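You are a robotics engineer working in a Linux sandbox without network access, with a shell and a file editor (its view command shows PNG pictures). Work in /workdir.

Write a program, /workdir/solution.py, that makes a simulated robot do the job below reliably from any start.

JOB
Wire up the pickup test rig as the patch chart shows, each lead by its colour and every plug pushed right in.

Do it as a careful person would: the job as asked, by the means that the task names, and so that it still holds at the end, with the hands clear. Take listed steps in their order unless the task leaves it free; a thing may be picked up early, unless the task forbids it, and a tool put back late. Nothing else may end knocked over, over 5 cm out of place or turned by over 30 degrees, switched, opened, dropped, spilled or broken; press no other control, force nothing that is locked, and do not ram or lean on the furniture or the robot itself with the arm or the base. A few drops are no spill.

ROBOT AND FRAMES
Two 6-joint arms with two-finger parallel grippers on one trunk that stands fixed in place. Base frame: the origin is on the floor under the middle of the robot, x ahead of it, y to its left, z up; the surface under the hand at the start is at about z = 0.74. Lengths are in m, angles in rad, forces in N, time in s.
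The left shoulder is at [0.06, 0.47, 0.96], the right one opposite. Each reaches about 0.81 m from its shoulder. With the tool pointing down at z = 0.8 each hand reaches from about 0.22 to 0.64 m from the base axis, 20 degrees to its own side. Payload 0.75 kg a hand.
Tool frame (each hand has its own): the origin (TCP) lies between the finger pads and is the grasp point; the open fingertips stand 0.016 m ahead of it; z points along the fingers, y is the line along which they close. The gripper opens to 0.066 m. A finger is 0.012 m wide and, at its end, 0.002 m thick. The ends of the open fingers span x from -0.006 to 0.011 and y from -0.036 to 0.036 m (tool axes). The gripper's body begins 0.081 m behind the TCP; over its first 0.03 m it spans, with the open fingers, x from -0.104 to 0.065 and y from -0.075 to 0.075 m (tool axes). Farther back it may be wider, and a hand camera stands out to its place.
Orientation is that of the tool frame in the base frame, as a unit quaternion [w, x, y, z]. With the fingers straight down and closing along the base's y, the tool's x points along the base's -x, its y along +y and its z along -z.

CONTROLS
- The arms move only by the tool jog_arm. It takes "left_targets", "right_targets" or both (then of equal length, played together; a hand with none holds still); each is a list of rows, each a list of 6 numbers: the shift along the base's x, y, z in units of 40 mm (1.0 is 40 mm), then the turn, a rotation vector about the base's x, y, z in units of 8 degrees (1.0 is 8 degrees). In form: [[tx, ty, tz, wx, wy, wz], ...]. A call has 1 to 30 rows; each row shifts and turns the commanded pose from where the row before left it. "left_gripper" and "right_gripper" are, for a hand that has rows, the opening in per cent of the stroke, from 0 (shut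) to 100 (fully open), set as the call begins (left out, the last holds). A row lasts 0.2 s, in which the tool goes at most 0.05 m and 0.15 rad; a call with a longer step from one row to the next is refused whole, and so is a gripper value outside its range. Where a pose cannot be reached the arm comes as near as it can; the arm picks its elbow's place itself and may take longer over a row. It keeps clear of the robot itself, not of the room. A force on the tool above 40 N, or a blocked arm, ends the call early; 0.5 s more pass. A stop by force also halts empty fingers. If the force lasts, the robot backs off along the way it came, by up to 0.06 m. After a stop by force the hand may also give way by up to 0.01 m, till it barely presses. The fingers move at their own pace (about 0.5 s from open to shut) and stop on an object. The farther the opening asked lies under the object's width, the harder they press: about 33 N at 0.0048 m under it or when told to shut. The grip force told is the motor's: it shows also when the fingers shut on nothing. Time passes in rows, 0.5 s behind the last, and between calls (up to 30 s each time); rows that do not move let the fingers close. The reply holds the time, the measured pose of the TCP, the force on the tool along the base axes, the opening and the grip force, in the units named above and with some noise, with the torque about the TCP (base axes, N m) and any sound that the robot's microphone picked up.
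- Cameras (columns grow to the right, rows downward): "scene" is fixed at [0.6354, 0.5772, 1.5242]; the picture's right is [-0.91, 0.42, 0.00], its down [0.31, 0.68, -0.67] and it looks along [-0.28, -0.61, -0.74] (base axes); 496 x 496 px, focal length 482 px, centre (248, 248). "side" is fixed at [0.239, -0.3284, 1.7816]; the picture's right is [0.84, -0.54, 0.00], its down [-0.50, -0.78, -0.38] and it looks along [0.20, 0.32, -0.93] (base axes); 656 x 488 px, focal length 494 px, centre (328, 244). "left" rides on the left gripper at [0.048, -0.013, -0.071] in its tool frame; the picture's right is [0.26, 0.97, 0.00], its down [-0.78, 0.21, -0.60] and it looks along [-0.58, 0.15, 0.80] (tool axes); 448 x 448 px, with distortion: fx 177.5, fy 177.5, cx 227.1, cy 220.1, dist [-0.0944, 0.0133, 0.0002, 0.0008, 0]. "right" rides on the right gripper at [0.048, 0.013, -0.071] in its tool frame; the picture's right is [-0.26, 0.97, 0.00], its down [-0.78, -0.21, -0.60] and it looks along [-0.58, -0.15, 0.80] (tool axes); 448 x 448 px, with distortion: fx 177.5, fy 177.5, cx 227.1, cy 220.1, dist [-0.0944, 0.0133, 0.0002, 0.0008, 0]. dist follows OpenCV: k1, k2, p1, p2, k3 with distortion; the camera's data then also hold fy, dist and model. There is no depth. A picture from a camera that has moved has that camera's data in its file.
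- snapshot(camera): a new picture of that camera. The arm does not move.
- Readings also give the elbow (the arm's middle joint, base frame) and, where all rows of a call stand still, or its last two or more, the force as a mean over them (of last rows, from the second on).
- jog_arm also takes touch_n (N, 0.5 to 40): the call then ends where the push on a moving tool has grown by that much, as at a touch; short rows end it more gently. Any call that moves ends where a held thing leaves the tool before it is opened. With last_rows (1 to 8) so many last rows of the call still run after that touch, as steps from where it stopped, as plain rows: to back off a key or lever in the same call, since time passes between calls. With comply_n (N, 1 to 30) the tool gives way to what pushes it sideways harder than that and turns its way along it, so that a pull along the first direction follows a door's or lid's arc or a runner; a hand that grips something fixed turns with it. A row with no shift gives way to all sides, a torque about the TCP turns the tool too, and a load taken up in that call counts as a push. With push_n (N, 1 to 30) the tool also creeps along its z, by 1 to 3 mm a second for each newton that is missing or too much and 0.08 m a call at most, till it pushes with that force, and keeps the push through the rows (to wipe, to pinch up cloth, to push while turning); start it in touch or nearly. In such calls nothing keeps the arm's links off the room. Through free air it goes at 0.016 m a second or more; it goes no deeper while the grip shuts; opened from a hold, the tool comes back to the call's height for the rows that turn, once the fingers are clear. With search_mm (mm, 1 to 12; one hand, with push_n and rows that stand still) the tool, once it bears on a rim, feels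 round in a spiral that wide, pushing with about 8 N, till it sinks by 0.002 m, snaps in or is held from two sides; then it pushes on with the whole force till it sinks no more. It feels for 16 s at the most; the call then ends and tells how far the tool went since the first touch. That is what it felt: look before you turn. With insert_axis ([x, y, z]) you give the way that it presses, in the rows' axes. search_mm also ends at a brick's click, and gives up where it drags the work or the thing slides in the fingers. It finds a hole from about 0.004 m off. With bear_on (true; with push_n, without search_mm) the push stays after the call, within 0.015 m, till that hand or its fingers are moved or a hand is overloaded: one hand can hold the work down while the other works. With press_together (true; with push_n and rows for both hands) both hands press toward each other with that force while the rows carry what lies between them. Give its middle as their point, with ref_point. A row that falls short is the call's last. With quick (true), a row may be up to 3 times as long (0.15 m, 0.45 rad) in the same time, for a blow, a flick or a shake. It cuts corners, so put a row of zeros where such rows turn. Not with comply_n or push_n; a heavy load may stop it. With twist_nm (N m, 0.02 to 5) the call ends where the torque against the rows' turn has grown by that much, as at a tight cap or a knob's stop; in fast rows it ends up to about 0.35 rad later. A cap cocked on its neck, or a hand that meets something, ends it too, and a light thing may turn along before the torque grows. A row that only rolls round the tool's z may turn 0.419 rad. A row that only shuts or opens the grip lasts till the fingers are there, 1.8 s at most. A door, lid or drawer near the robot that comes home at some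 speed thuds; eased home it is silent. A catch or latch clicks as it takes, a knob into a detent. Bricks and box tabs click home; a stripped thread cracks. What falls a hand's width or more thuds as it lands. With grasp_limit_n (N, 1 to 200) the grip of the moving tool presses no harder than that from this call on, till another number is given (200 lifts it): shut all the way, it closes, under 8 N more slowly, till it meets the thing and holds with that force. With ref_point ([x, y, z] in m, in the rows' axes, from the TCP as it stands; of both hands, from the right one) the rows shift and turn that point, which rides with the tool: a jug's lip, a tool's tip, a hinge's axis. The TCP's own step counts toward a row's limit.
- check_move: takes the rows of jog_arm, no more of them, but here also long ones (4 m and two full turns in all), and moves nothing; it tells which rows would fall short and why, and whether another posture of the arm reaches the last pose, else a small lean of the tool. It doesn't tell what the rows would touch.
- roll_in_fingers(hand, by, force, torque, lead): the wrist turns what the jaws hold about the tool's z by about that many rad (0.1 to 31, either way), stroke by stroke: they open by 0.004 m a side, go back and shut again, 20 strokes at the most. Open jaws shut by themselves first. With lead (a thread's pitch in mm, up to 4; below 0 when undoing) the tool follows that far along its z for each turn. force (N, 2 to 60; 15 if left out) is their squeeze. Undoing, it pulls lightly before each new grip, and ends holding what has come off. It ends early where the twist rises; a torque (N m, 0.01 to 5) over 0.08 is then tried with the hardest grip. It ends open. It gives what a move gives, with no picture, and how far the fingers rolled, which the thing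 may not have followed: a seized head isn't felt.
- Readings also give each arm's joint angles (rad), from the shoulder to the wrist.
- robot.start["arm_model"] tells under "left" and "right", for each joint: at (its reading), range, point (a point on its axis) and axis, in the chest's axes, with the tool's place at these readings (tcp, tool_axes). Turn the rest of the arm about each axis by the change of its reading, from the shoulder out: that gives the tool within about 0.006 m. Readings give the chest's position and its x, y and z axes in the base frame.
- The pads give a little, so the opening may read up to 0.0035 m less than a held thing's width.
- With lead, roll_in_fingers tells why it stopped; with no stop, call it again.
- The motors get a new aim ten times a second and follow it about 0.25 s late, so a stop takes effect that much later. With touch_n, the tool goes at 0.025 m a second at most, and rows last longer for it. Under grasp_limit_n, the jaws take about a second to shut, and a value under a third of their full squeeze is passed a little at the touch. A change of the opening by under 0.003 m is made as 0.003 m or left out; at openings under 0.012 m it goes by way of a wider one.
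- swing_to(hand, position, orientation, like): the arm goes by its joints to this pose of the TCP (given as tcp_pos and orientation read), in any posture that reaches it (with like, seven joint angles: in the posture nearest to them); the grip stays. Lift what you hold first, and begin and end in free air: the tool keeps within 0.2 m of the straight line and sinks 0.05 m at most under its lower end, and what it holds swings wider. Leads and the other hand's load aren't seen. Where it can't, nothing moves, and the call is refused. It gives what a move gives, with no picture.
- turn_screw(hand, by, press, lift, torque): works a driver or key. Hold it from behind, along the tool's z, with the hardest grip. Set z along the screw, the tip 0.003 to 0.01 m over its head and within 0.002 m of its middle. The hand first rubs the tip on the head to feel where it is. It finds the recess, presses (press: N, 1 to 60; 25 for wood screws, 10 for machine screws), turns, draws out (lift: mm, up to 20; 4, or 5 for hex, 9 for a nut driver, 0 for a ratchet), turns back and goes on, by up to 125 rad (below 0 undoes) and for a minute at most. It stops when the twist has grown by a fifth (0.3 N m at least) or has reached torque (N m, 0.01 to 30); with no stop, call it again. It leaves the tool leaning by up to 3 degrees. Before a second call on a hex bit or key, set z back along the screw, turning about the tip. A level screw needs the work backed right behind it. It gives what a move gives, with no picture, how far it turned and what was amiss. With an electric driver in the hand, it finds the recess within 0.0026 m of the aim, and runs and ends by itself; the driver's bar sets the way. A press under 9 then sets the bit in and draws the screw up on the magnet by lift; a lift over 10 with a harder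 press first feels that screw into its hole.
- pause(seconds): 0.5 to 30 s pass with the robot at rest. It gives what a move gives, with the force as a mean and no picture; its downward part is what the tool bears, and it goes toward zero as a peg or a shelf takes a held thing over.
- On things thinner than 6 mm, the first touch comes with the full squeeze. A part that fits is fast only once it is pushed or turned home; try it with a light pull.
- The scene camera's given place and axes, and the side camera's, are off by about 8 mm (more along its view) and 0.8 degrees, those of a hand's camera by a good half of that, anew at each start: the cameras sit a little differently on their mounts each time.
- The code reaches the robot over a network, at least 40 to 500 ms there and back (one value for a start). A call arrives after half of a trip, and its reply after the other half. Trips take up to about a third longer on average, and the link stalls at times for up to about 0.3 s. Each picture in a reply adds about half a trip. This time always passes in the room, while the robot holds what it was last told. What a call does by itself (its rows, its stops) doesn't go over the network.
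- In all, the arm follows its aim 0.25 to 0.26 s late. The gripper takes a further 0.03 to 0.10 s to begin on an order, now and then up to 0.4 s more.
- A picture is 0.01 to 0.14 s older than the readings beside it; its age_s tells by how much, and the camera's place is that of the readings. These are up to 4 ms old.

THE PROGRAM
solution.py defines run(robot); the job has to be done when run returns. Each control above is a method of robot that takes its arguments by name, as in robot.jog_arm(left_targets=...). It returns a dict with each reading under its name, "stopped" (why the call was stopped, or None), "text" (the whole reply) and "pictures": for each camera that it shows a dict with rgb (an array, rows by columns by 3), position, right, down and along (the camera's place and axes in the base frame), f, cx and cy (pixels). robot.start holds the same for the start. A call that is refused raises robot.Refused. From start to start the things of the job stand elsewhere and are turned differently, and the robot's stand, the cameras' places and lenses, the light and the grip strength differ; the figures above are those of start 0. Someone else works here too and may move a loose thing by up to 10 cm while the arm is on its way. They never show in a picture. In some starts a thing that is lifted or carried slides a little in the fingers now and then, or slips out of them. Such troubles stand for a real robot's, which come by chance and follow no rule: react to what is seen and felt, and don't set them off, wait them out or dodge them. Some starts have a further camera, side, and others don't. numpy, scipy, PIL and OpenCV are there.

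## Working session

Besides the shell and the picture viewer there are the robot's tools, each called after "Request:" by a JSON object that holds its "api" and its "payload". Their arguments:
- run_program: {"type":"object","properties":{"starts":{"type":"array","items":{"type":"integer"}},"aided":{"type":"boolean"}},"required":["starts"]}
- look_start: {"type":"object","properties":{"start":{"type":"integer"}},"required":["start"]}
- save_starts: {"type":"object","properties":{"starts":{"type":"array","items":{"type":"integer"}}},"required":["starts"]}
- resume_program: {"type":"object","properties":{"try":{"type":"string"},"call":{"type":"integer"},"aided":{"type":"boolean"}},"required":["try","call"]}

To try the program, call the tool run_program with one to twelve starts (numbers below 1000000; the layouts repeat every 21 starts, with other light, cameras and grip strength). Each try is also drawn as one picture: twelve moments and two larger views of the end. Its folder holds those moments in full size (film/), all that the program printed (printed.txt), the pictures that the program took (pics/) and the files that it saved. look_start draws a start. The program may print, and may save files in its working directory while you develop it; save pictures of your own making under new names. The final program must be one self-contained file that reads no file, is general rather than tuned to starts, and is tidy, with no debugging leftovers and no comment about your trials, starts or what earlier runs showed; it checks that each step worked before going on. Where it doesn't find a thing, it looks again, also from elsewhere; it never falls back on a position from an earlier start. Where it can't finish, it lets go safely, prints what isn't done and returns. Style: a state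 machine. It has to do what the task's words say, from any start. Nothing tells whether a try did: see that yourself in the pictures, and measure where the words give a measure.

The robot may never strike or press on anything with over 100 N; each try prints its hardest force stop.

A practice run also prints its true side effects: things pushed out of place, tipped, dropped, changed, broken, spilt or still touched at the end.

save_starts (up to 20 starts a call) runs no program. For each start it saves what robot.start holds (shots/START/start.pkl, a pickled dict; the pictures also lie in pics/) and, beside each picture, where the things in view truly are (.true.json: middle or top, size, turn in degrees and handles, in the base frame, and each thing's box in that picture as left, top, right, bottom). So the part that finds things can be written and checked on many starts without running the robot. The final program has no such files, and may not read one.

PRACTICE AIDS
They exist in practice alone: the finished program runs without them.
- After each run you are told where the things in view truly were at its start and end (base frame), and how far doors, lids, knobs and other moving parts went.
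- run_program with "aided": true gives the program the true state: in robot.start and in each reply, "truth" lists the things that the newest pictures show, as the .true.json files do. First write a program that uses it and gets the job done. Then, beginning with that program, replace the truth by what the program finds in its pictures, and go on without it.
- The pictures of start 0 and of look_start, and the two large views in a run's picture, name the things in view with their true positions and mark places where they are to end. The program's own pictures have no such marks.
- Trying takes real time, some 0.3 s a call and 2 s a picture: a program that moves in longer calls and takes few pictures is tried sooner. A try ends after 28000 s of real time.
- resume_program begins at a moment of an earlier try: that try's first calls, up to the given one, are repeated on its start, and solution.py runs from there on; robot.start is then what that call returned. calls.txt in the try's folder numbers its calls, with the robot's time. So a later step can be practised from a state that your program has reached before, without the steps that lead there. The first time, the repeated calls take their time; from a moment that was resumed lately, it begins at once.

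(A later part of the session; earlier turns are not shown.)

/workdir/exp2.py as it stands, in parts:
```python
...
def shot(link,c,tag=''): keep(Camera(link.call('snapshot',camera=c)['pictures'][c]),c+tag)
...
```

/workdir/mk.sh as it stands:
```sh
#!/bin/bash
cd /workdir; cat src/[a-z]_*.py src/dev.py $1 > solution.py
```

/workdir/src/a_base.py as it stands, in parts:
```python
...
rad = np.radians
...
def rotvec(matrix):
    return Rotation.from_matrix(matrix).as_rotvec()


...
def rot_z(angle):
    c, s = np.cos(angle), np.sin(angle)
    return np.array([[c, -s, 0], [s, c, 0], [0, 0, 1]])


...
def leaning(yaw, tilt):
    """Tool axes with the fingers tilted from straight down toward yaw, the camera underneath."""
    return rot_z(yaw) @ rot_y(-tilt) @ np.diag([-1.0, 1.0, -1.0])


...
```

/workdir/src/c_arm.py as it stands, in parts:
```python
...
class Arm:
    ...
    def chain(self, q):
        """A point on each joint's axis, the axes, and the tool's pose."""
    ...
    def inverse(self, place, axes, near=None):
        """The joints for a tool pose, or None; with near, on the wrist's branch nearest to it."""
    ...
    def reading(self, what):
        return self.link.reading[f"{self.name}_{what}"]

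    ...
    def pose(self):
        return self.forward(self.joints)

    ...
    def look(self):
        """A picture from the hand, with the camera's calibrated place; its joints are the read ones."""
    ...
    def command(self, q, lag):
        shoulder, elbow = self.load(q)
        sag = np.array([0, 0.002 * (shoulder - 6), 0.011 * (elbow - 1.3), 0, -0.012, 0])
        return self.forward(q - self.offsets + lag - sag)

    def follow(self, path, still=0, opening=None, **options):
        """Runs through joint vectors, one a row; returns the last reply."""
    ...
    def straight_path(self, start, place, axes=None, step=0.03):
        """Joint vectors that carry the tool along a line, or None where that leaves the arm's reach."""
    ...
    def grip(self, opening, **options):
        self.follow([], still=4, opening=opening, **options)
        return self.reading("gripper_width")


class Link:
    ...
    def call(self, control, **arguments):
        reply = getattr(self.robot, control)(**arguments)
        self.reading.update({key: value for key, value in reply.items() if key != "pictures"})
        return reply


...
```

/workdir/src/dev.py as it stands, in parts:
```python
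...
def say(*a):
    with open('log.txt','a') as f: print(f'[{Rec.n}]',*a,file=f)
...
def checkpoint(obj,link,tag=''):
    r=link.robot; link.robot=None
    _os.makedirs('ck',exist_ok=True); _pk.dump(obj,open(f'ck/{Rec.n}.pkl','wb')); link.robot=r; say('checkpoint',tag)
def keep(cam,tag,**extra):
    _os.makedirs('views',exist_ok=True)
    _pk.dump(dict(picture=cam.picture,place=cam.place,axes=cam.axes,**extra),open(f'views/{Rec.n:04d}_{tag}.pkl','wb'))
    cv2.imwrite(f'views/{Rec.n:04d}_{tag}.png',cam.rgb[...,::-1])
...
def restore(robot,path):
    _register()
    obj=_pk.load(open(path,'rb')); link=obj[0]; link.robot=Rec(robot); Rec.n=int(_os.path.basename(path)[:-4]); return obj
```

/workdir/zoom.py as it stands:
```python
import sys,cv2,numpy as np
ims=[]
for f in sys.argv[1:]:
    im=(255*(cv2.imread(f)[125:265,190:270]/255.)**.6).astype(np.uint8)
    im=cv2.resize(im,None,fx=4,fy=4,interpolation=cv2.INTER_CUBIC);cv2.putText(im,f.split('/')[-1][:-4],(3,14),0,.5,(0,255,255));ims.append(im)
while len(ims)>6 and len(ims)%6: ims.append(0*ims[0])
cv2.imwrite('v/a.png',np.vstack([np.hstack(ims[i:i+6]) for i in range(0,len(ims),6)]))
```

```bash
cd /workdir && cat runs/012_start0/log.txt | cut -c1-220; python zoom.py runs/012_start0/views/*.png
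```

```text
[70] tip [-0.06  0.59 -1.16] rot [ 0.01 -0.44  0.34] [-3.87, -7.45, 4.32]
[71] tip [ 0.17  0.68 -1.44] rot [ 0.37 -0.07 -0.07] [-1.77, -5.91, 4.6] 2 [  0.1   1.6   0.8 -15.3  -2.3  19.5] None []
[72] tip [ 0.32  0.45 -2.32] rot [ 0.65  0.08 -0.48] [0.6, 0.75, 4.94] 4 [  0.1   2.9   0.7 -17.7  -0.6  31. ] None []
[73] truth [([0.433, 0.055, 0.803], 1), ([0.363, 0.035, 0.757], 47)]
[74] tip [-0.21  0.41 -3.18] rot [ 0.69  0.48 -0.52] [2.22, -1.16, 6.72] 6 [-0.9  1.4 -0.1 -0.6 -3.6 17.6] None []
[75] tip [-0.86  0.1  -5.  ] rot [ 0.87  0.96 -0.88] [3.77, 1.62, 6.52] 8 [-1.1  1.9 -1.  13.7 -3.8 13.6] None []
[76] truth [([0.432, 0.054, 0.8], 2), ([0.363, 0.035, 0.757], 47)]
[77] tip [-1.02  0.14 -6.59] rot [ 1.13  1.17 -1.  ] [4.03, 4.78, 8.79] 10 [-1.9  0.4  0.4 15.1 -6.8 17.6] None []
[78] tip [-1.11  0.27 -7.1 ] rot [ 1.49  1.41 -1.32] [3.25, 1.27, 12.66] 12 [-2.1 -2.1  1.  19.7 -7.2 21.8] None []
[79] truth [([0.432, 0.054, 0.798], 3), ([0.363, 0.035, 0.757], 47)]
[80] tip [-1.5   0.03 -7.38] rot [ 1.37  1.41 -1.37] [5.67, 3.09, 13.39] 14 [-1.1 -3.   1.1 24.5 -4.5 16.9] None []
[81] tip [-1.39  0.23 -7.48] rot [ 1.87  1.68 -1.74] [5.14, 6.7, 16.32] 16 [-2.  -3.6  1.7 23.2 -6.6 29.4] None []
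[82] truth [([0.432, 0.054, 0.798], 4), ([0.363, 0.035, 0.757], 47)]
[83] tip [-1.97 -0.04 -7.78] rot [ 1.9   2.13 -1.81] [7.68, 7.73, 16.25] 18 [-3.2 -5.2  1.6 41.4 -9.9 15.5] None []
[84] tip [-2.34 -0.14 -8.08] rot [ 2.03  2.43 -1.96] [7.36, 7.42, 18.49] 20 [ -3.7  -6.3   1.5  51.8 -11.3  10.3] None []
[85] truth [([0.431, 0.053, 0.798], 5), ([0.363, 0.035, 0.757], 47)]
[86] tip [-2.5   0.01 -8.18] rot [ 2.34  2.62 -2.16] [8.44, 8.97, 20.54] 22 [ -4.1  -7.2   2.7  51.1 -13.3  18. ] None []
[87] tip [-2.8   0.37 -8.64] rot [ 2.87  3.05 -2.65] [11.18, 14.05, 20.59] 24 [ -4.4  -6.6   1.8  55.7 -14.8  27.9] None []
[88] truth [([0.431, 0.053, 0.798], 6), ([0.363, 0.035, 0.757], 47)]
[89] truth [([0.431, 0.053, 0.798], 6), ([0.363, 0.035, 0.757], 47)]
[89] checkpoint 
```

View /workdir/v/a.png

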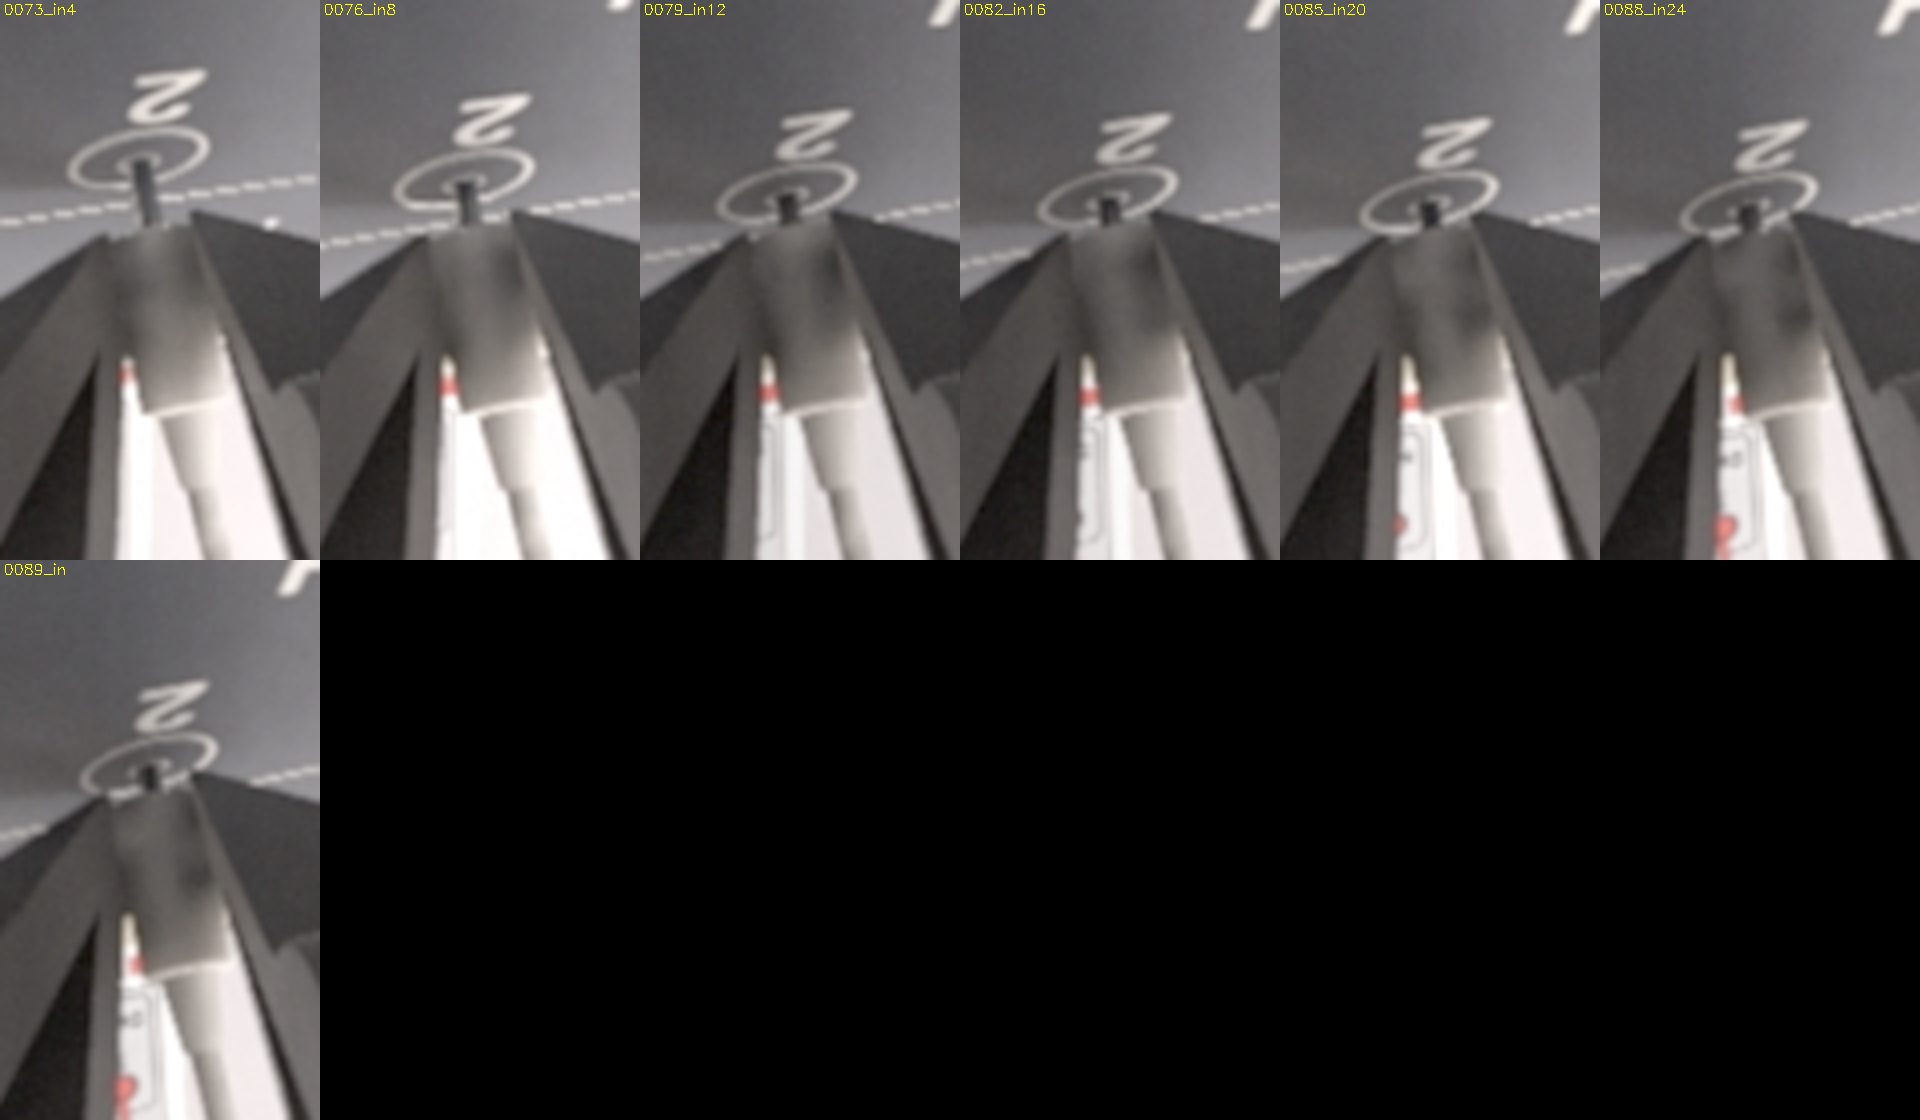

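```bash
cd /workdir && cat explib.py > exp2.py; cat >> exp2.py <<'E'
def tr(link,name='white plug'): say('truth',[(t['centre'],t['tilt']) for t in link.reading.get('truth',[]) if t['name']==name])
K=np.array([43,265,227,30,65,10.])
def run(robot):
    link,L,R,cal,T,t,s=restore(robot,'/workdir/runs/011_start0/ck/69.pkl')
    B=leaning(rad(30),rad(50))
    def state(*a):
        p,A=R.pose;say('tip',np.round((p+A@t-s)*1e3,2),'rot',np.round(np.degrees(rotvec(A@B.T)),2),link.reading.get('right_mean force'),*a)
    P=R.straight_path(R.joints,s+[0,0,-.002]-B@t,B,.001);R.follow(P,still=2);state()
    qc=P[-1];lag=R.lag.copy();cur=R.command(qc,lag);I=np.zeros(6)
    for F in (4,8,10,12,14,16,18,20,22,24,26,28):
        p,A=R.pose;h=(p+A@t-s)[2]
        q=R.inverse(s+[0,0,h]-B@t,B,qc);pts,sp,_,_=R.chain(q)
        I+=.6*(q-R.joints)
        tau=np.cross(sp,s+[0,0,h]-pts)@[0,0,-F]
        new=R.command(q,lag+tau/K+I)
        row=list(np.r_[(new[0]-cur[0])/.04,rotvec(new[1]@cur[1].T)/rad(8)]/2);cur=new
        r=link.call('jog_arm',right_targets=[row]*2+[[0]*6]*3)
        state(F,np.round(I*1e3,1),r['stopped'],[l for l in r['text'].split('\n') if not l.startswith(('left','right','chest','clock'))])
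        if F in(12,20,28): keep(R.look(),'in%d'%F,pose=R.pose,t=t);tr(link)
        if r['stopped'] or h<-.0135:break
    keep(R.look(),'in',pose=R.pose,t=t);tr(link);keep(L.look(),'L');shot(link,'scene')
    checkpoint((link,L,R,cal,T,t,s),link)
E
./mk.sh exp2.py
```

```text
(no output)
```

Request:
{"api": "resume_program", "payload": {"try": "011_start0", "call": 69, "aided": true}}

```text
start 0: the program ran to its end; ended at 156 s after 19 calls; force stops 0; side effects: white patch a is still touched; picture: runs/013_start0/film.png
truly, at the start (base frame, m): red patch lead middle [0.343, 0.244, 0.743]; red plug middle [0.291, 0.176, 0.746], turned 67.0 degrees; red plug middle [0.328, 0.16, 0.746], turned 66.0 degrees; white patch lead middle [0.425, -0.431, 0.743]; white plug middle [0.394, -0.352, 0.746], turned 98.0 degrees; white plug middle [0.433, -0.346, 0.746], turned 98.0 degrees; blue patch lead middle [0.405, 0.277, 0.743]; blue plug middle [0.372, 0.197, 0.746], turned 82.0 degrees; blue plug middle [0.412, 0.191, 0.746], turned 81.0 degrees; green patch lead middle [0.535, -0.442, 0.743]; green plug middle [0.503, -0.363, 0.746], turned 98.0 degrees; green plug middle [0.543, -0.356, 0.746], turned 99.0 degrees; yellow patch lead middle [0.567, 0.285, 0.743]; yellow plug middle [0.56, 0.2, 0.746], turned 99.0 degrees; yellow plug middle [0.6, 0.206, 0.746], turned 98.0 degrees; purple patch lead middle [0.674, -0.419, 0.743]
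truly, at the end (base frame, m): red patch lead middle [0.343, 0.244, 0.743]; red plug middle [0.291, 0.176, 0.746], turned 67.0 degrees; red plug middle [0.328, 0.16, 0.746], turned 66.0 degrees; white patch lead middle [0.401, 0.095, 0.829]; white plug middle [0.431, 0.054, 0.796], turned -149.0 degrees; white plug middle [0.363, 0.035, 0.757], turned -172.0 degrees; blue patch lead middle [0.405, 0.277, 0.743]; blue plug middle [0.372, 0.197, 0.746], turned 82.0 degrees; blue plug middle [0.412, 0.191, 0.746], turned 81.0 degrees; green patch lead middle [0.535, -0.442, 0.743]; green plug middle [0.503, -0.363, 0.746], turned 98.0 degrees; green plug middle [0.543, -0.356, 0.746], turned 99.0 degrees; yellow patch lead middle [0.567, 0.285, 0.743]; yellow plug middle [0.56, 0.2, 0.746], turned 99.0 degrees; yellow plug middle [0.6, 0.206, 0.746], turned 98.0 degrees; purple patch lead middle [0.674, -0.419, 0.743]
```

```bash
cd /workdir && cat runs/013_start0/log.txt | cut -c1-220; python zoom.py runs/013_start0/views/*.png
```

```text
[70] tip [-0.03  0.54 -1.22] rot [-0.01 -0.34  0.35] [-3.72, -7.56, 4.07]
[71] tip [ 0.25  0.48 -2.13] rot [ 0.46 -0.01 -0.3 ] [-0.19, -5.03, 5.44] 4 [-0.3 -0.3 -1.5 11.2  1.4 -7.3] None []
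[72] tip [-0.67  0.14 -3.03] rot [-0.05  0.41 -0.07] [0.88, -2.79, 7.4] 8 [ -0.5  -0.9  -1.9  19.1   1.5 -20.2] None []
[73] tip [-0.83  0.28 -6.63] rot [ 0.36  0.21 -0.19] [5.88, 8.6, 5.33] 10 [-0.4 -0.5 -0.1  5.6  2.  -8.7] None []
[74] tip [-0.6   0.09 -7.92] rot [ 0.22 -0.01 -0.02] [4.22, 6.51, 9.66] 12 [ -0.8   0.3  -1.7   7.8   3.1 -15.9] None []
[75] truth [([0.432, 0.054, 0.798], 2), ([0.363, 0.035, 0.757], 47)]
[76] tip [-0.78  0.08 -8.18] rot [ 0.13  0.27 -0.02] [4.62, 4.28, 12.5] 14 [ -1.3   1.   -4.1  14.5   4.1 -24.7] None []
[77] tip [-0.78  0.09 -8.57] rot [ 0.13  0.27 -0.02] [1.72, -0.93, 15.25] 16 [ -1.3   2.   -5.   10.5   5.8 -23. ] None []
[78] tip [-0.84  0.22 -8.87] rot [-0.05  0.17  0.16] [3.9, 4.84, 14.97] 18 [ -1.2   3.   -5.8   6.6   7.5 -21.6] None []
[79] tip [-0.87  0.21 -9.07] rot [ 0.04  0.24 -0.07] [3.82, 1.99, 17.78] 20 [ -1.4   3.8  -6.3   2.3   9.1 -16.9] None []
[80] truth [([0.432, 0.054, 0.796], 2), ([0.363, 0.035, 0.757], 47)]
[81] tip [-0.88  0.53 -9.32] rot [ 0.53  0.22 -0.24] [3.4, 4.9, 20.17] 22 [ -1.9   4.3  -6.1  -3.8   9.2 -13. ] None []
[82] tip [-1.05  0.31 -9.6 ] rot [ 0.35  0.29 -0.17] [5.77, 6.77, 20.29] 24 [ -2.3   5.   -8.1   1.3  11.  -24.7] None []
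[83] tip [-1.12  0.25 -9.72] rot [0.02 0.16 0.06] [3.78, 1.92, 22.16] 26 [ -2.8   6.   -9.6   1.2  12.5 -29.9] None []
[84] tip [ -1.6   -0.16 -10.88] rot [-0.19  0.28  0.1 ] [5.73, 8.12, 22.83] 28 [ -3.4   6.8 -10.5  -1.8  13.3 -27.9] None []
[85] truth [([0.431, 0.054, 0.796], 3), ([0.363, 0.035, 0.757], 47)]
[86] truth [([0.431, 0.054, 0.796], 3), ([0.363, 0.035, 0.757], 47)]
[88] checkpoint 
```

View /workdir/v/a.png

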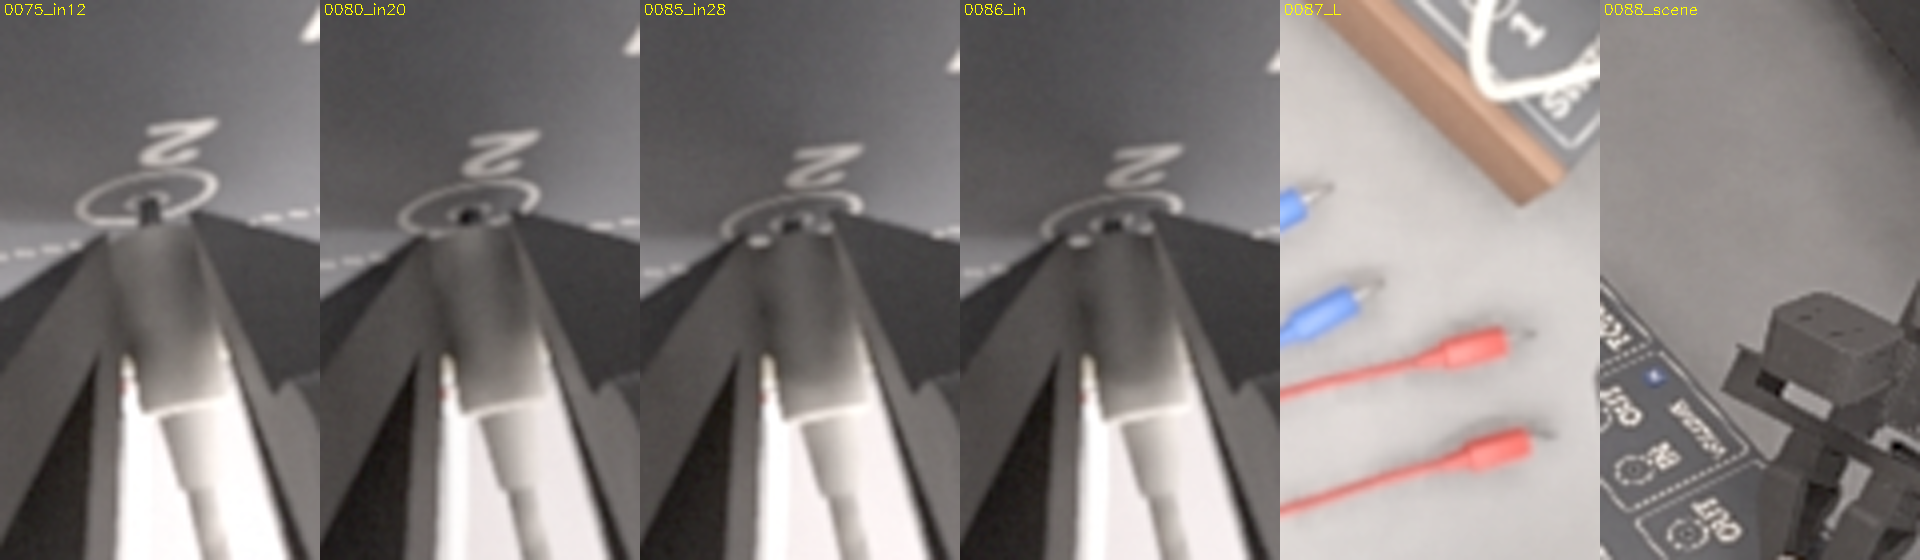

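```bash
cd /workdir && cat explib.py > exp2.py; cat >> exp2.py <<'E'
def tr(link,name='white plug'): say('truth',[(t['centre'],t['tilt']) for t in link.reading.get('truth',[]) if t['name']==name])
K=np.array([43,265,227,30,65,10.])
def run(robot):
    link,L,R,cal,T,t,s=restore(robot,'/workdir/runs/011_start0/ck/69.pkl')
    B=leaning(rad(30),rad(50))
    def state(*a):
        p,A=R.pose;say('tip',np.round((p+A@t-s)*1e3,2),'rot',np.round(np.degrees(rotvec(A@B.T)),2),link.reading.get('right_mean force'),*a)
    P=R.straight_path(R.joints,s+[0,0,-.002]-B@t,B,.001);R.follow(P,still=2);state()
    qc=P[-1];lag=R.lag.copy();cur=R.command(qc,lag);I=np.zeros(6)
    s0=s.copy()
    for k,F in enumerate((5,8,10,12,0,5,8,10,12,0,5,8,10,12,14,16,0,5,10,14,16,18,20)):
        p,A=R.pose;h=(p+A@t-s0)[2]
        q=R.inverse(s0+[0,0,h]-B@t,B,qc);pts,sp,_,_=R.chain(q)
        I+=.6*(q-R.joints)
        tau=np.cross(sp,s+[0,0,h]-pts)@[0,0,-F]
        new=R.command(q,lag+tau/K+I)
        row=list(np.r_[(new[0]-cur[0])/.04,rotvec(new[1]@cur[1].T)/rad(8)]/2);cur=new
        r=link.call('jog_arm',right_targets=[row]*2+[[0]*6]*3)
        state(F,np.round(I*1e3,1),r['stopped'],[l for l in r['text'].split('\n') if not l.startswith(('left','right','chest','clock'))])
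        if F==0:
            keep(R.look(),'a',pose=R.pose,t=t);tr(link)
            R.grip(28);state('open');keep(R.look(),'o',pose=R.pose,t=t);tr(link);R.grip(0);state('shut')
            p,A=R.pose;s0[:2]=(p+A@t)[:2]
        if r['stopped'] or h<-.0145:break
    keep(R.look(),'in',pose=R.pose,t=t);tr(link)
    checkpoint((link,L,R,cal,T,t,s),link)
E
./mk.sh exp2.py
```

```text
(no output)
```

Request:
{"api": "resume_program", "payload": {"try": "011_start0", "call": 69, "aided": true}}

```text
start 0: the program ran to its end; ended at 187 s after 37 calls; force stops 0; side effects: rig is still touched; white patch a is still touched; picture: runs/014_start0/film.png
truly, at the start (base frame, m): red patch lead middle [0.343, 0.244, 0.743]; red plug middle [0.291, 0.176, 0.746], turned 67.0 degrees; red plug middle [0.328, 0.16, 0.746], turned 66.0 degrees; white patch lead middle [0.425, -0.431, 0.743]; white plug middle [0.394, -0.352, 0.746], turned 98.0 degrees; white plug middle [0.433, -0.346, 0.746], turned 98.0 degrees; blue patch lead middle [0.405, 0.277, 0.743]; blue plug middle [0.372, 0.197, 0.746], turned 82.0 degrees; blue plug middle [0.412, 0.191, 0.746], turned 81.0 degrees; green patch lead middle [0.535, -0.442, 0.743]; green plug middle [0.503, -0.363, 0.746], turned 98.0 degrees; green plug middle [0.543, -0.356, 0.746], turned 99.0 degrees; yellow patch lead middle [0.567, 0.285, 0.743]; yellow plug middle [0.56, 0.2, 0.746], turned 99.0 degrees; yellow plug middle [0.6, 0.206, 0.746], turned 98.0 degrees; purple patch lead middle [0.674, -0.419, 0.743]
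truly, at the end (base frame, m): red patch lead middle [0.343, 0.244, 0.743]; red plug middle [0.291, 0.176, 0.746], turned 67.0 degrees; red plug middle [0.328, 0.16, 0.746], turned 66.0 degrees; white patch lead middle [0.403, 0.096, 0.827]; white plug middle [0.432, 0.055, 0.793], turned -148.0 degrees; white plug middle [0.363, 0.035, 0.757], turned -171.0 degrees; blue patch lead middle [0.405, 0.277, 0.743]; blue plug middle [0.372, 0.197, 0.746], turned 82.0 degrees; blue plug middle [0.412, 0.191, 0.746], turned 81.0 degrees; green patch lead middle [0.535, -0.442, 0.743]; green plug middle [0.503, -0.363, 0.746], turned 98.0 degrees; green plug middle [0.543, -0.356, 0.746], turned 99.0 degrees; yellow patch lead middle [0.567, 0.285, 0.743]; yellow plug middle [0.56, 0.2, 0.746], turned 99.0 degrees; yellow plug middle [0.6, 0.206, 0.746], turned 98.0 degrees; purple patch lead middle [0.674, -0.419, 0.743]
```

```bash
cd /workdir && cat runs/014_start0/log.txt | cut -c1-220; python zoom.py runs/014_start0/views/*.png
```

```text
[70] tip [-0.06  0.6  -1.15] rot [ 0.07 -0.44  0.24] [-3.2, -7.44, 4.07]
[71] tip [-0.03  0.34 -1.68] rot [ 0.23  0.36 -0.34] [0.63, -4.15, 5.54] 5 [ -0.9  -0.6  -1.8  14.9   0.2 -12.1] None []
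[72] tip [-0.02  0.52 -3.65] rot [ 0.34  0.23 -0.44] [3.75, 3.14, 5.92] 8 [-0.7 -1.   0.5  6.3 -0.  -8.7] None []
[73] tip [-1.18  0.02 -7.11] rot [-0.17  0.34  0.24] [5.54, 4.54, 7.06] 10 [ -1.1  -1.9   2.6   2.8  -1.4 -11.6] None []
[74] tip [-0.69  0.17 -8.07] rot [ 0.47  0.05 -0.03] [1.5, 2.23, 12.87] 12 [-0.9 -0.4  2.2 -7.9  1.   0.1] None []
[75] tip [-0.29  0.22 -7.85] rot [-0.24 -0.61  0.48] [-5.63, -10.65, 6.44] 0 [ -0.9   0.9  -1.8   3.5   4.  -15.1] None []
[76] truth [([0.431, 0.055, 0.798], 3), ([0.363, 0.035, 0.757], 47)]
[77] tip [-0.88  0.7  -7.71] rot [-0.28 -0.32  0.38] [-4.83, -10.14, 4.18] open
[78] truth [([0.432, 0.055, 0.798], 2), ([0.363, 0.035, 0.757], 47)]
[79] tip [-0.43  0.65 -7.38] rot [-0.31 -0.43  0.22] [-4.11, -9.06, 4.38] shut
[80] tip [-0.37  0.65 -7.61] rot [-0.38 -0.4   0.04] [-2.34, -5.91, 8.33] 5 [ -2.1   0.2  -2.2  10.1   1.6 -16.8] None []
[81] tip [-0.34  1.1  -8.3 ] rot [-0.01 -0.03 -0.12] [0.15, 1.47, 9.7] 8 [ -3.6  -1.   -0.8  12.1  -3.  -15.1] None []
[82] tip [-0.15  0.86 -9.06] rot [0.19 0.24 0.15] [0.5, 1.98, 11.23] 10 [ -4.2  -2.    1.3  10.1  -4.8 -13.9] None []
[83] tip [-0.35  0.61 -9.43] rot [0.22 0.38 0.04] [1.99, 0.64, 12.03] 12 [ -2.6  -1.5   0.9   8.4  -0.3 -12.6] None []
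[84] tip [-0.11  0.5  -9.23] rot [-0.33 -0.3   0.21] [-3.54, -9.1, 4.84] 0 [-0.9 -0.5  0.4  3.2  4.  -9.3] None []
[85] truth [([0.432, 0.055, 0.796], 1), ([0.363, 0.035, 0.757], 47)]
[86] tip [-1.24  1.27 -8.74] rot [-0.15 -0.38 -0.11] [-3.11, -7.61, 3.81] open
[87] truth [([0.432, 0.055, 0.796], 1), ([0.363, 0.035, 0.757], 47)]
[88] tip [ 0.4   0.95 -8.07] rot [-0.28 -0.67  0.05] [-3.54, -6.52, 5.5] shut
[89] tip [ 0.34  1.08 -8.16] rot [-0.21 -0.07  0.03] [-2.32, -4.38, 9.37] 5 [ -3.2  -1.8  -0.1  15.8  -1.5 -17.9] None []
[90] tip [ 0.45  1.17 -8.37] rot [ 0.25  0.19 -0.24] [-0.54, 0.49, 10.74] 8 [ -3.7  -2.4   1.5  12.2  -3.3 -12.6] None []
[91] tip [ 0.46  1.14 -8.48] rot [ 0.26  0.02 -0.12] [-1.19, 0.3, 12.59] 10 [ -3.5  -2.6   2.2  10.3  -3.  -14.7] None []
[92] tip [ 0.28  0.93 -8.63] rot [ 0.19  0.27 -0.12] [2.17, 1.28, 12.27] 12 [ -3.5  -2.6   1.5  15.   -2.4 -22. ] None []
[93] tip [ -0.44   0.37 -11.36] rot [ 0.33  0.48 -0.29] [5.75, 8.21, 9.67] 14 [ -2.9  -2.1   1.4  11.   -0.8 -21. ] None ['heard: snap']
[94] tip [ -0.43   0.41 -11.58] rot [0.25 0.26 0.03] [2.9, 5.55, 15.42] 16 [ -2.4  -0.1  -1.    6.4   1.3 -22.8] None []
[95] tip [ -0.07   0.27 -11.28] rot [-0.47 -0.35  0.26] [-7.43, -12.01, 6.83] 0 [ -1.7   2.2  -5.2   8.9   4.9 -28.1] None []
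[96] truth [([0.432, 0.055, 0.793], 1), ([0.363, 0.035, 0.757], 47)]
[97] tip [  0.44   0.45 -10.86] rot [-0.82 -0.63  0.61] [-4.87, -9.56, 4.79] open
[98] truth [([0.432, 0.055, 0.793], 1), ([0.363, 0.035, 0.757], 47)]
[99] tip [  0.47   1.03 -10.62] rot [-0.85 -0.4   0.46] [-4.77, -11.1, 4.65] shut
[100] tip [  0.95   1.46 -10.98] rot [-0.31 -0.41 -0.05] [-4.68, -5.41, 10.38] 5 [ -2.9   1.1  -2.3   2.2   1.2 -11.4] None []
[101] tip [  0.7    1.51 -11.43] rot [ 0.16 -0.01 -0.17] [0.28, 2.48, 12.04] 10 [-4.4 -1.2  1.1  3.3 -4.1 -9.5] None []
[102] tip [  0.64   1.51 -11.45] rot [0.39 0.16 0.09] [2.63, 6.13, 14.17] 14 [ -4.7  -2.1   2.4   4.5  -5.  -12.8] None []
[103] tip [  0.38   1.36 -11.61] rot [0.33 0.23 0.2 ] [5.32, 7.9, 14.04] 16 [ -3.5  -1.8   1.2   9.2  -0.5 -19.4] None []
[104] tip [  0.25   1.25 -11.62] rot [0.36 0.29 0.08] [7.34, 6.38, 14.74] 18 [ -2.   -0.7  -0.8  12.2   5.1 -23.4] None []
[105] tip [ -0.1    0.99 -11.57] rot [0.12 0.5  0.15] [8.93, 8.5, 15.68] 20 [ -0.8   0.4  -2.7  13.6  10.  -27.3] None []
[106] truth [([0.432, 0.055, 0.793], 1), ([0.363, 0.035, 0.757], 47)]
[106] checkpoint 
```

View /workdir/v/a.png

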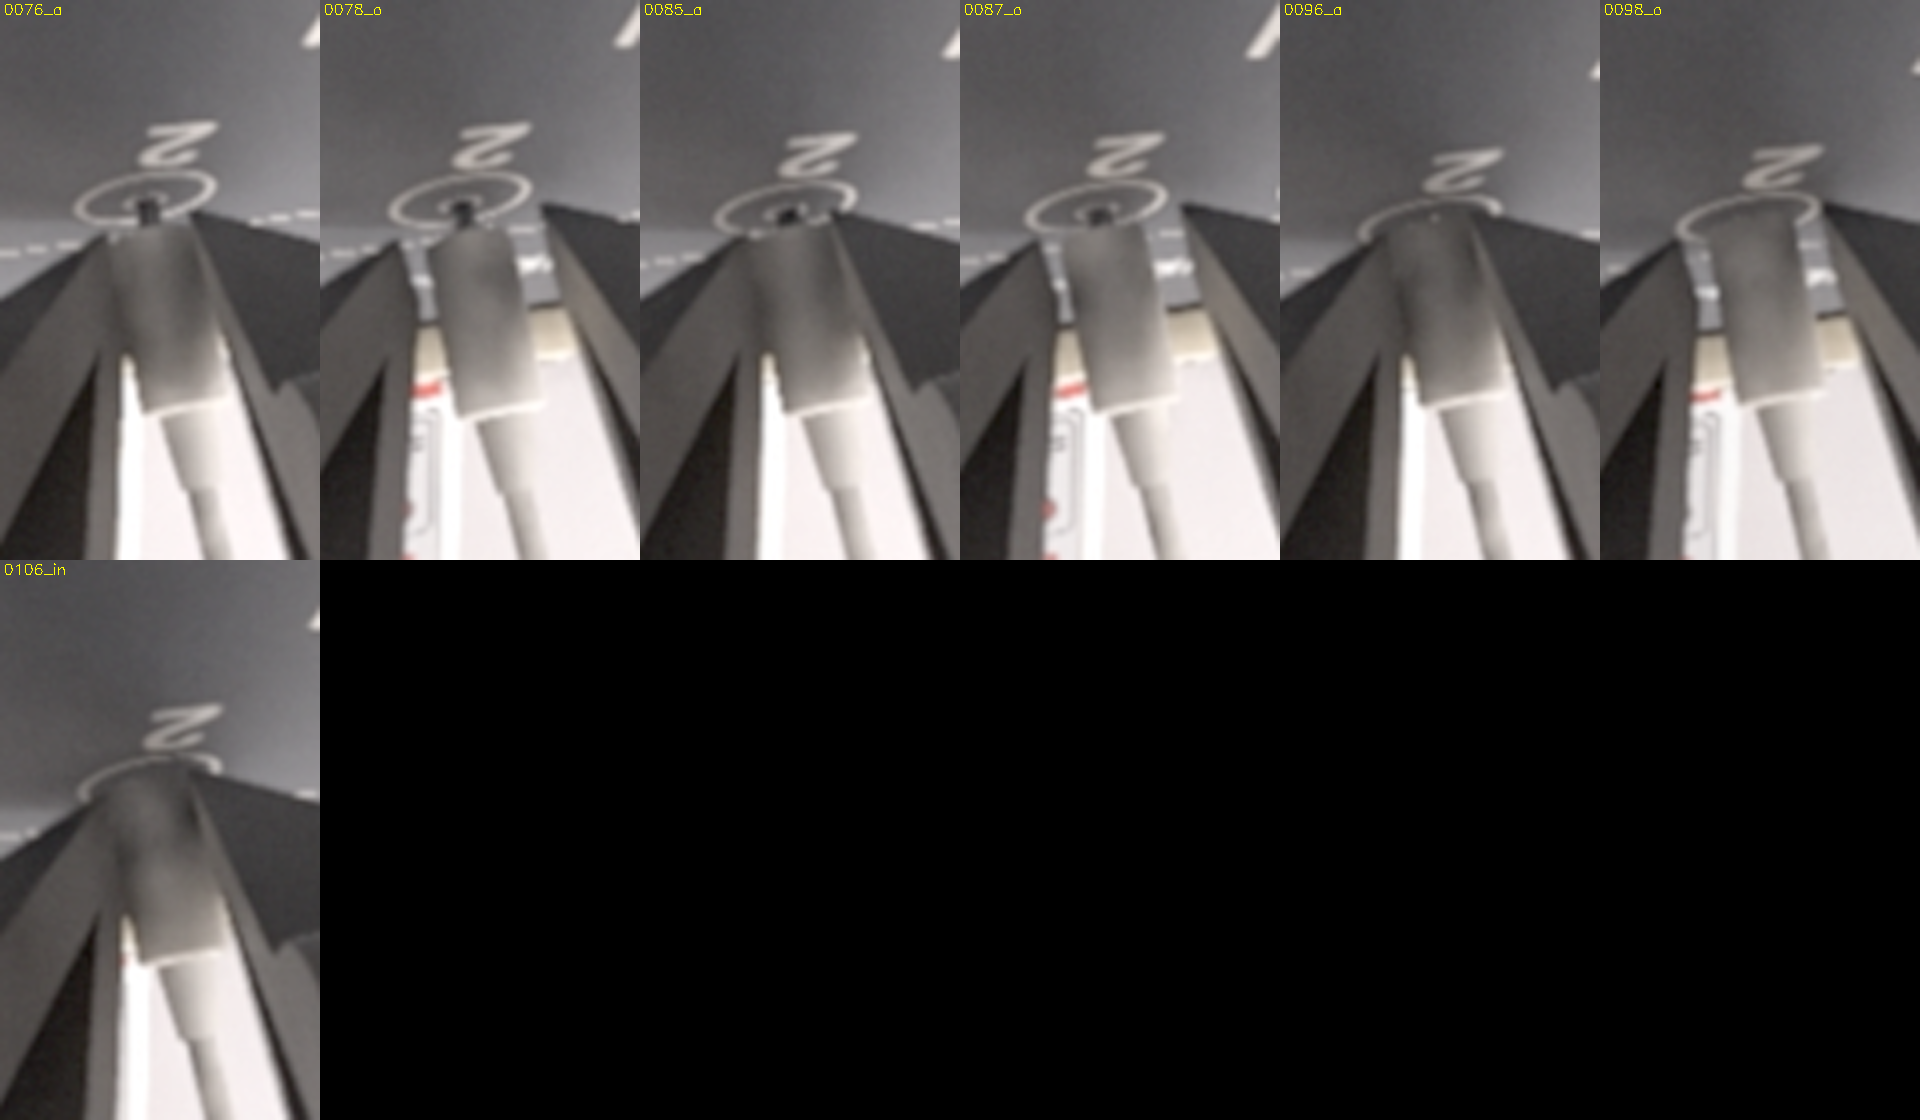

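```bash
cd /workdir && cat explib.py > exp2.py; cat >> exp2.py <<'E'
def tr(link,name='white plug'): say('truth',[(t['centre'],t['tilt']) for t in link.reading.get('truth',[]) if t['name']==name])
def run(robot):
    link,L,R,cal,T,t,s=restore(robot,'/workdir/runs/011_start0/ck/69.pkl')
    B=leaning(rad(30),rad(50))
    def state(*a):
        p,A=R.pose;say('tip',np.round((p+A@t-s)*1e3@rot_z(rad(30)),2),'rot',np.round(np.degrees(rotvec(A@B.T)),2),link.reading.get('right_mean force'),*a)
    for o in ((0,0),(0,.8),(0,-.8),(1,0),(-1,0),(0,1.4),(0,-1.4),(1.8,0),(-1.8,0),(0,2),(0,-2),(2.6,0),(-2.6,0),(0,0)):
        d=rot_z(rad(30))@np.r_[o,0]/1000
        R.follow(R.straight_path(R.joints,s+d+[0,0,.008]-B@t,B,.004))
        R.follow(R.straight_path(R.joints,s+d+[0,0,.003]-B@t,B,.002),still=1)
        R.follow(R.straight_path(R.joints,s+d+[0,0,.0005]-B@t,B,.001),still=1);state(o)
        R.follow(R.straight_path(R.joints,s+d+[0,0,-.006]-B@t,B,.001),still=2);state('   pushed')
        keep(R.look(),'%s_%s'%o,pose=R.pose,t=t)
        R.follow(R.straight_path(R.joints,R.pose[0]+[0,0,.012],None,.003))
E
./mk.sh exp2.py
```

```text
(no output)
```

Request:
{"api": "resume_program", "payload": {"try": "011_start0", "call": 69}}

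```text
start 0: the program ran to its end; ended at 269 s after 84 calls; force stops 0; side effects: white patch a is still touched; picture: runs/015_start0/film.png
truly, at the start (base frame, m): red patch lead middle [0.343, 0.244, 0.743]; red plug middle [0.291, 0.176, 0.746], turned 67.0 degrees; red plug middle [0.328, 0.16, 0.746], turned 66.0 degrees; white patch lead middle [0.425, -0.431, 0.743]; white plug middle [0.394, -0.352, 0.746], turned 98.0 degrees; white plug middle [0.433, -0.346, 0.746], turned 98.0 degrees; blue patch lead middle [0.405, 0.277, 0.743]; blue plug middle [0.372, 0.197, 0.746], turned 82.0 degrees; blue plug middle [0.412, 0.191, 0.746], turned 81.0 degrees; green patch lead middle [0.535, -0.442, 0.743]; green plug middle [0.503, -0.363, 0.746], turned 98.0 degrees; green plug middle [0.543, -0.356, 0.746], turned 99.0 degrees; yellow patch lead middle [0.567, 0.285, 0.743]; yellow plug middle [0.56, 0.2, 0.746], turned 99.0 degrees; yellow plug middle [0.6, 0.206, 0.746], turned 98.0 degrees; purple patch lead middle [0.674, -0.419, 0.743]
truly, at the end (base frame, m): red patch lead middle [0.343, 0.244, 0.743]; red plug middle [0.291, 0.176, 0.746], turned 67.0 degrees; red plug middle [0.328, 0.16, 0.746], turned 66.0 degrees; white patch lead middle [0.404, 0.098, 0.831]; white plug middle [0.431, 0.055, 0.81], turned -149.0 degrees; white plug middle [0.363, 0.035, 0.757], turned -168.0 degrees; blue patch lead middle [0.405, 0.277, 0.743]; blue plug middle [0.372, 0.197, 0.746], turned 82.0 degrees; blue plug middle [0.412, 0.191, 0.746], turned 81.0 degrees; green patch lead middle [0.535, -0.442, 0.743]; green plug middle [0.503, -0.363, 0.746], turned 98.0 degrees; green plug middle [0.543, -0.356, 0.746], turned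 99.0 degrees; yellow patch lead middle [0.567, 0.285, 0.743]; yellow plug middle [0.56, 0.2, 0.746], turned 99.0 degrees; yellow plug middle [0.6, 0.206, 0.746], turned 98.0 degrees; purple patch lead middle [0.674, -0.419, 0.743]
```

```bash
cd /workdir && cat runs/015_start0/log.txt | cut -c1-220; python zoom.py runs/015_start0/views/*.png
```

```text
[72] tip [1.61 1.28 2.27] rot [ 0.58 -0.26  0.11] [-2.96, 0.01, 0.16] (0, 0)
[73] tip [ 1.4   0.76 -0.76] rot [ 0.22 -0.26  0.34] [-5.26, -6.08, 7.57]    pushed
[78] tip [0.18 0.13 1.34] rot [ 0.28 -0.17 -0.14] [-5.26, -6.08, 7.57] (0, 0.8)
[79] tip [ 0.88  0.36 -2.57] rot [-0.07 -0.04  0.25] [-4.25, -11.13, 6.12]    pushed
[84] tip [ 0.9  -1.15  2.78] rot [ 0.22 -0.17 -0.04] [-4.25, -11.13, 6.12] (0, -0.8)
[85] tip [ 0.47  0.45 -2.99] rot [ 0.09  0.32 -0.03] [-5.69, -8.9, 7.23]    pushed
[90] tip [ 1.15 -1.73  0.61] rot [-0.31  0.15 -0.24] [-5.69, -8.9, 7.23] (1, 0)
[91] tip [ 2.21  0.7  -1.53] rot [ 0.27 -0.48 -0.18] [-3.89, -6.1, 8.31]    pushed
[96] tip [-0.5   0.11  0.82] rot [ 0.15 -0.53  0.12] [-3.89, -6.1, 8.31] (-1, 0)
[97] tip [ 1.63  0.44 -1.44] rot [ 0.54 -0.26 -0.05] [-2.49, -6.11, 5.31]    pushed
[102] tip [1.03 1.92 2.97] rot [ 0.31 -0.61  0.07] [-2.49, -6.11, 5.31] (0, 1.4)
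[103] tip [2.06 2.27 0.16] rot [ 0.39 -0.15 -0.09] [-7.2, -12.04, 10.3]    pushed
[108] tip [-1.01 -1.99  0.67] rot [-0.31 -0.16 -0.03] [-7.2, -12.04, 10.3] (0, -1.4)
[109] tip [ 1.57  0.41 -2.49] rot [ 0.28 -0.09  0.13] [-6.56, -8.48, 6.65]    pushed
[114] tip [3.53 0.3  1.41] rot [ 0.53 -0.1  -0.15] [-6.56, -8.48, 6.65] (1.8, 0)
[115] tip [5.25 0.28 0.38] rot [ 0.24 -0.68  0.55] [-0.77, -3.2, 6.92]    pushed
[120] tip [-2.24  0.34  0.75] rot [-0.03 -0.17 -0.01] [-0.77, -3.2, 6.92] (-1.8, 0)
[121] tip [ 1.16  0.43 -1.36] rot [ 0.33 -0.3  -0.15] [-3.92, -8.21, 6.86]    pushed
[126] tip [0.31 2.23 0.81] rot [ 0.02 -0.34  0.52] [-3.92, -8.21, 6.86] (0, 2)
[127] tip [ 2.07  1.2  -0.63] rot [ 0.06 -0.28  0.14] [-8.8, -14.62, 10.22]    pushed
[132] tip [-0.04 -3.52  0.51] rot [-0.01 -0.09 -0.14] [-8.8, -14.62, 10.22] (0, -2)
[133] tip [ 3.36 -0.61 -0.09] rot [ 0.31 -0.28 -0.15] [-6.7, -12.52, 10.61]    pushed
[138] tip [3.48 0.9  2.6 ] rot [ 0.15 -0.15  0.05] [-6.7, -12.52, 10.61] (2.6, 0)
[139] tip [ 4.66  0.69 -0.56] rot [ 0.43 -0.43  0.01] [-6.32, -6.97, 8.27]    pushed
[144] tip [-3.38 -0.29  0.33] rot [-0.12 -0.03  0.08] [-6.32, -6.97, 8.27] (-2.6, 0)
[145] tip [0.05 1.51 0.15] rot [ 0.69 -0.53 -0.15] [-4.49, -9.36, 8.14]    pushed
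[150] tip [-0.14  0.07  0.29] rot [ 0.07 -0.13  0.03] [-4.49, -9.36, 8.14] (0, 0)
[151] tip [0.75 1.11 0.37] rot [ 0.05 -0.42  0.23] [-4.41, -8.0, 6.74]    pushed
```

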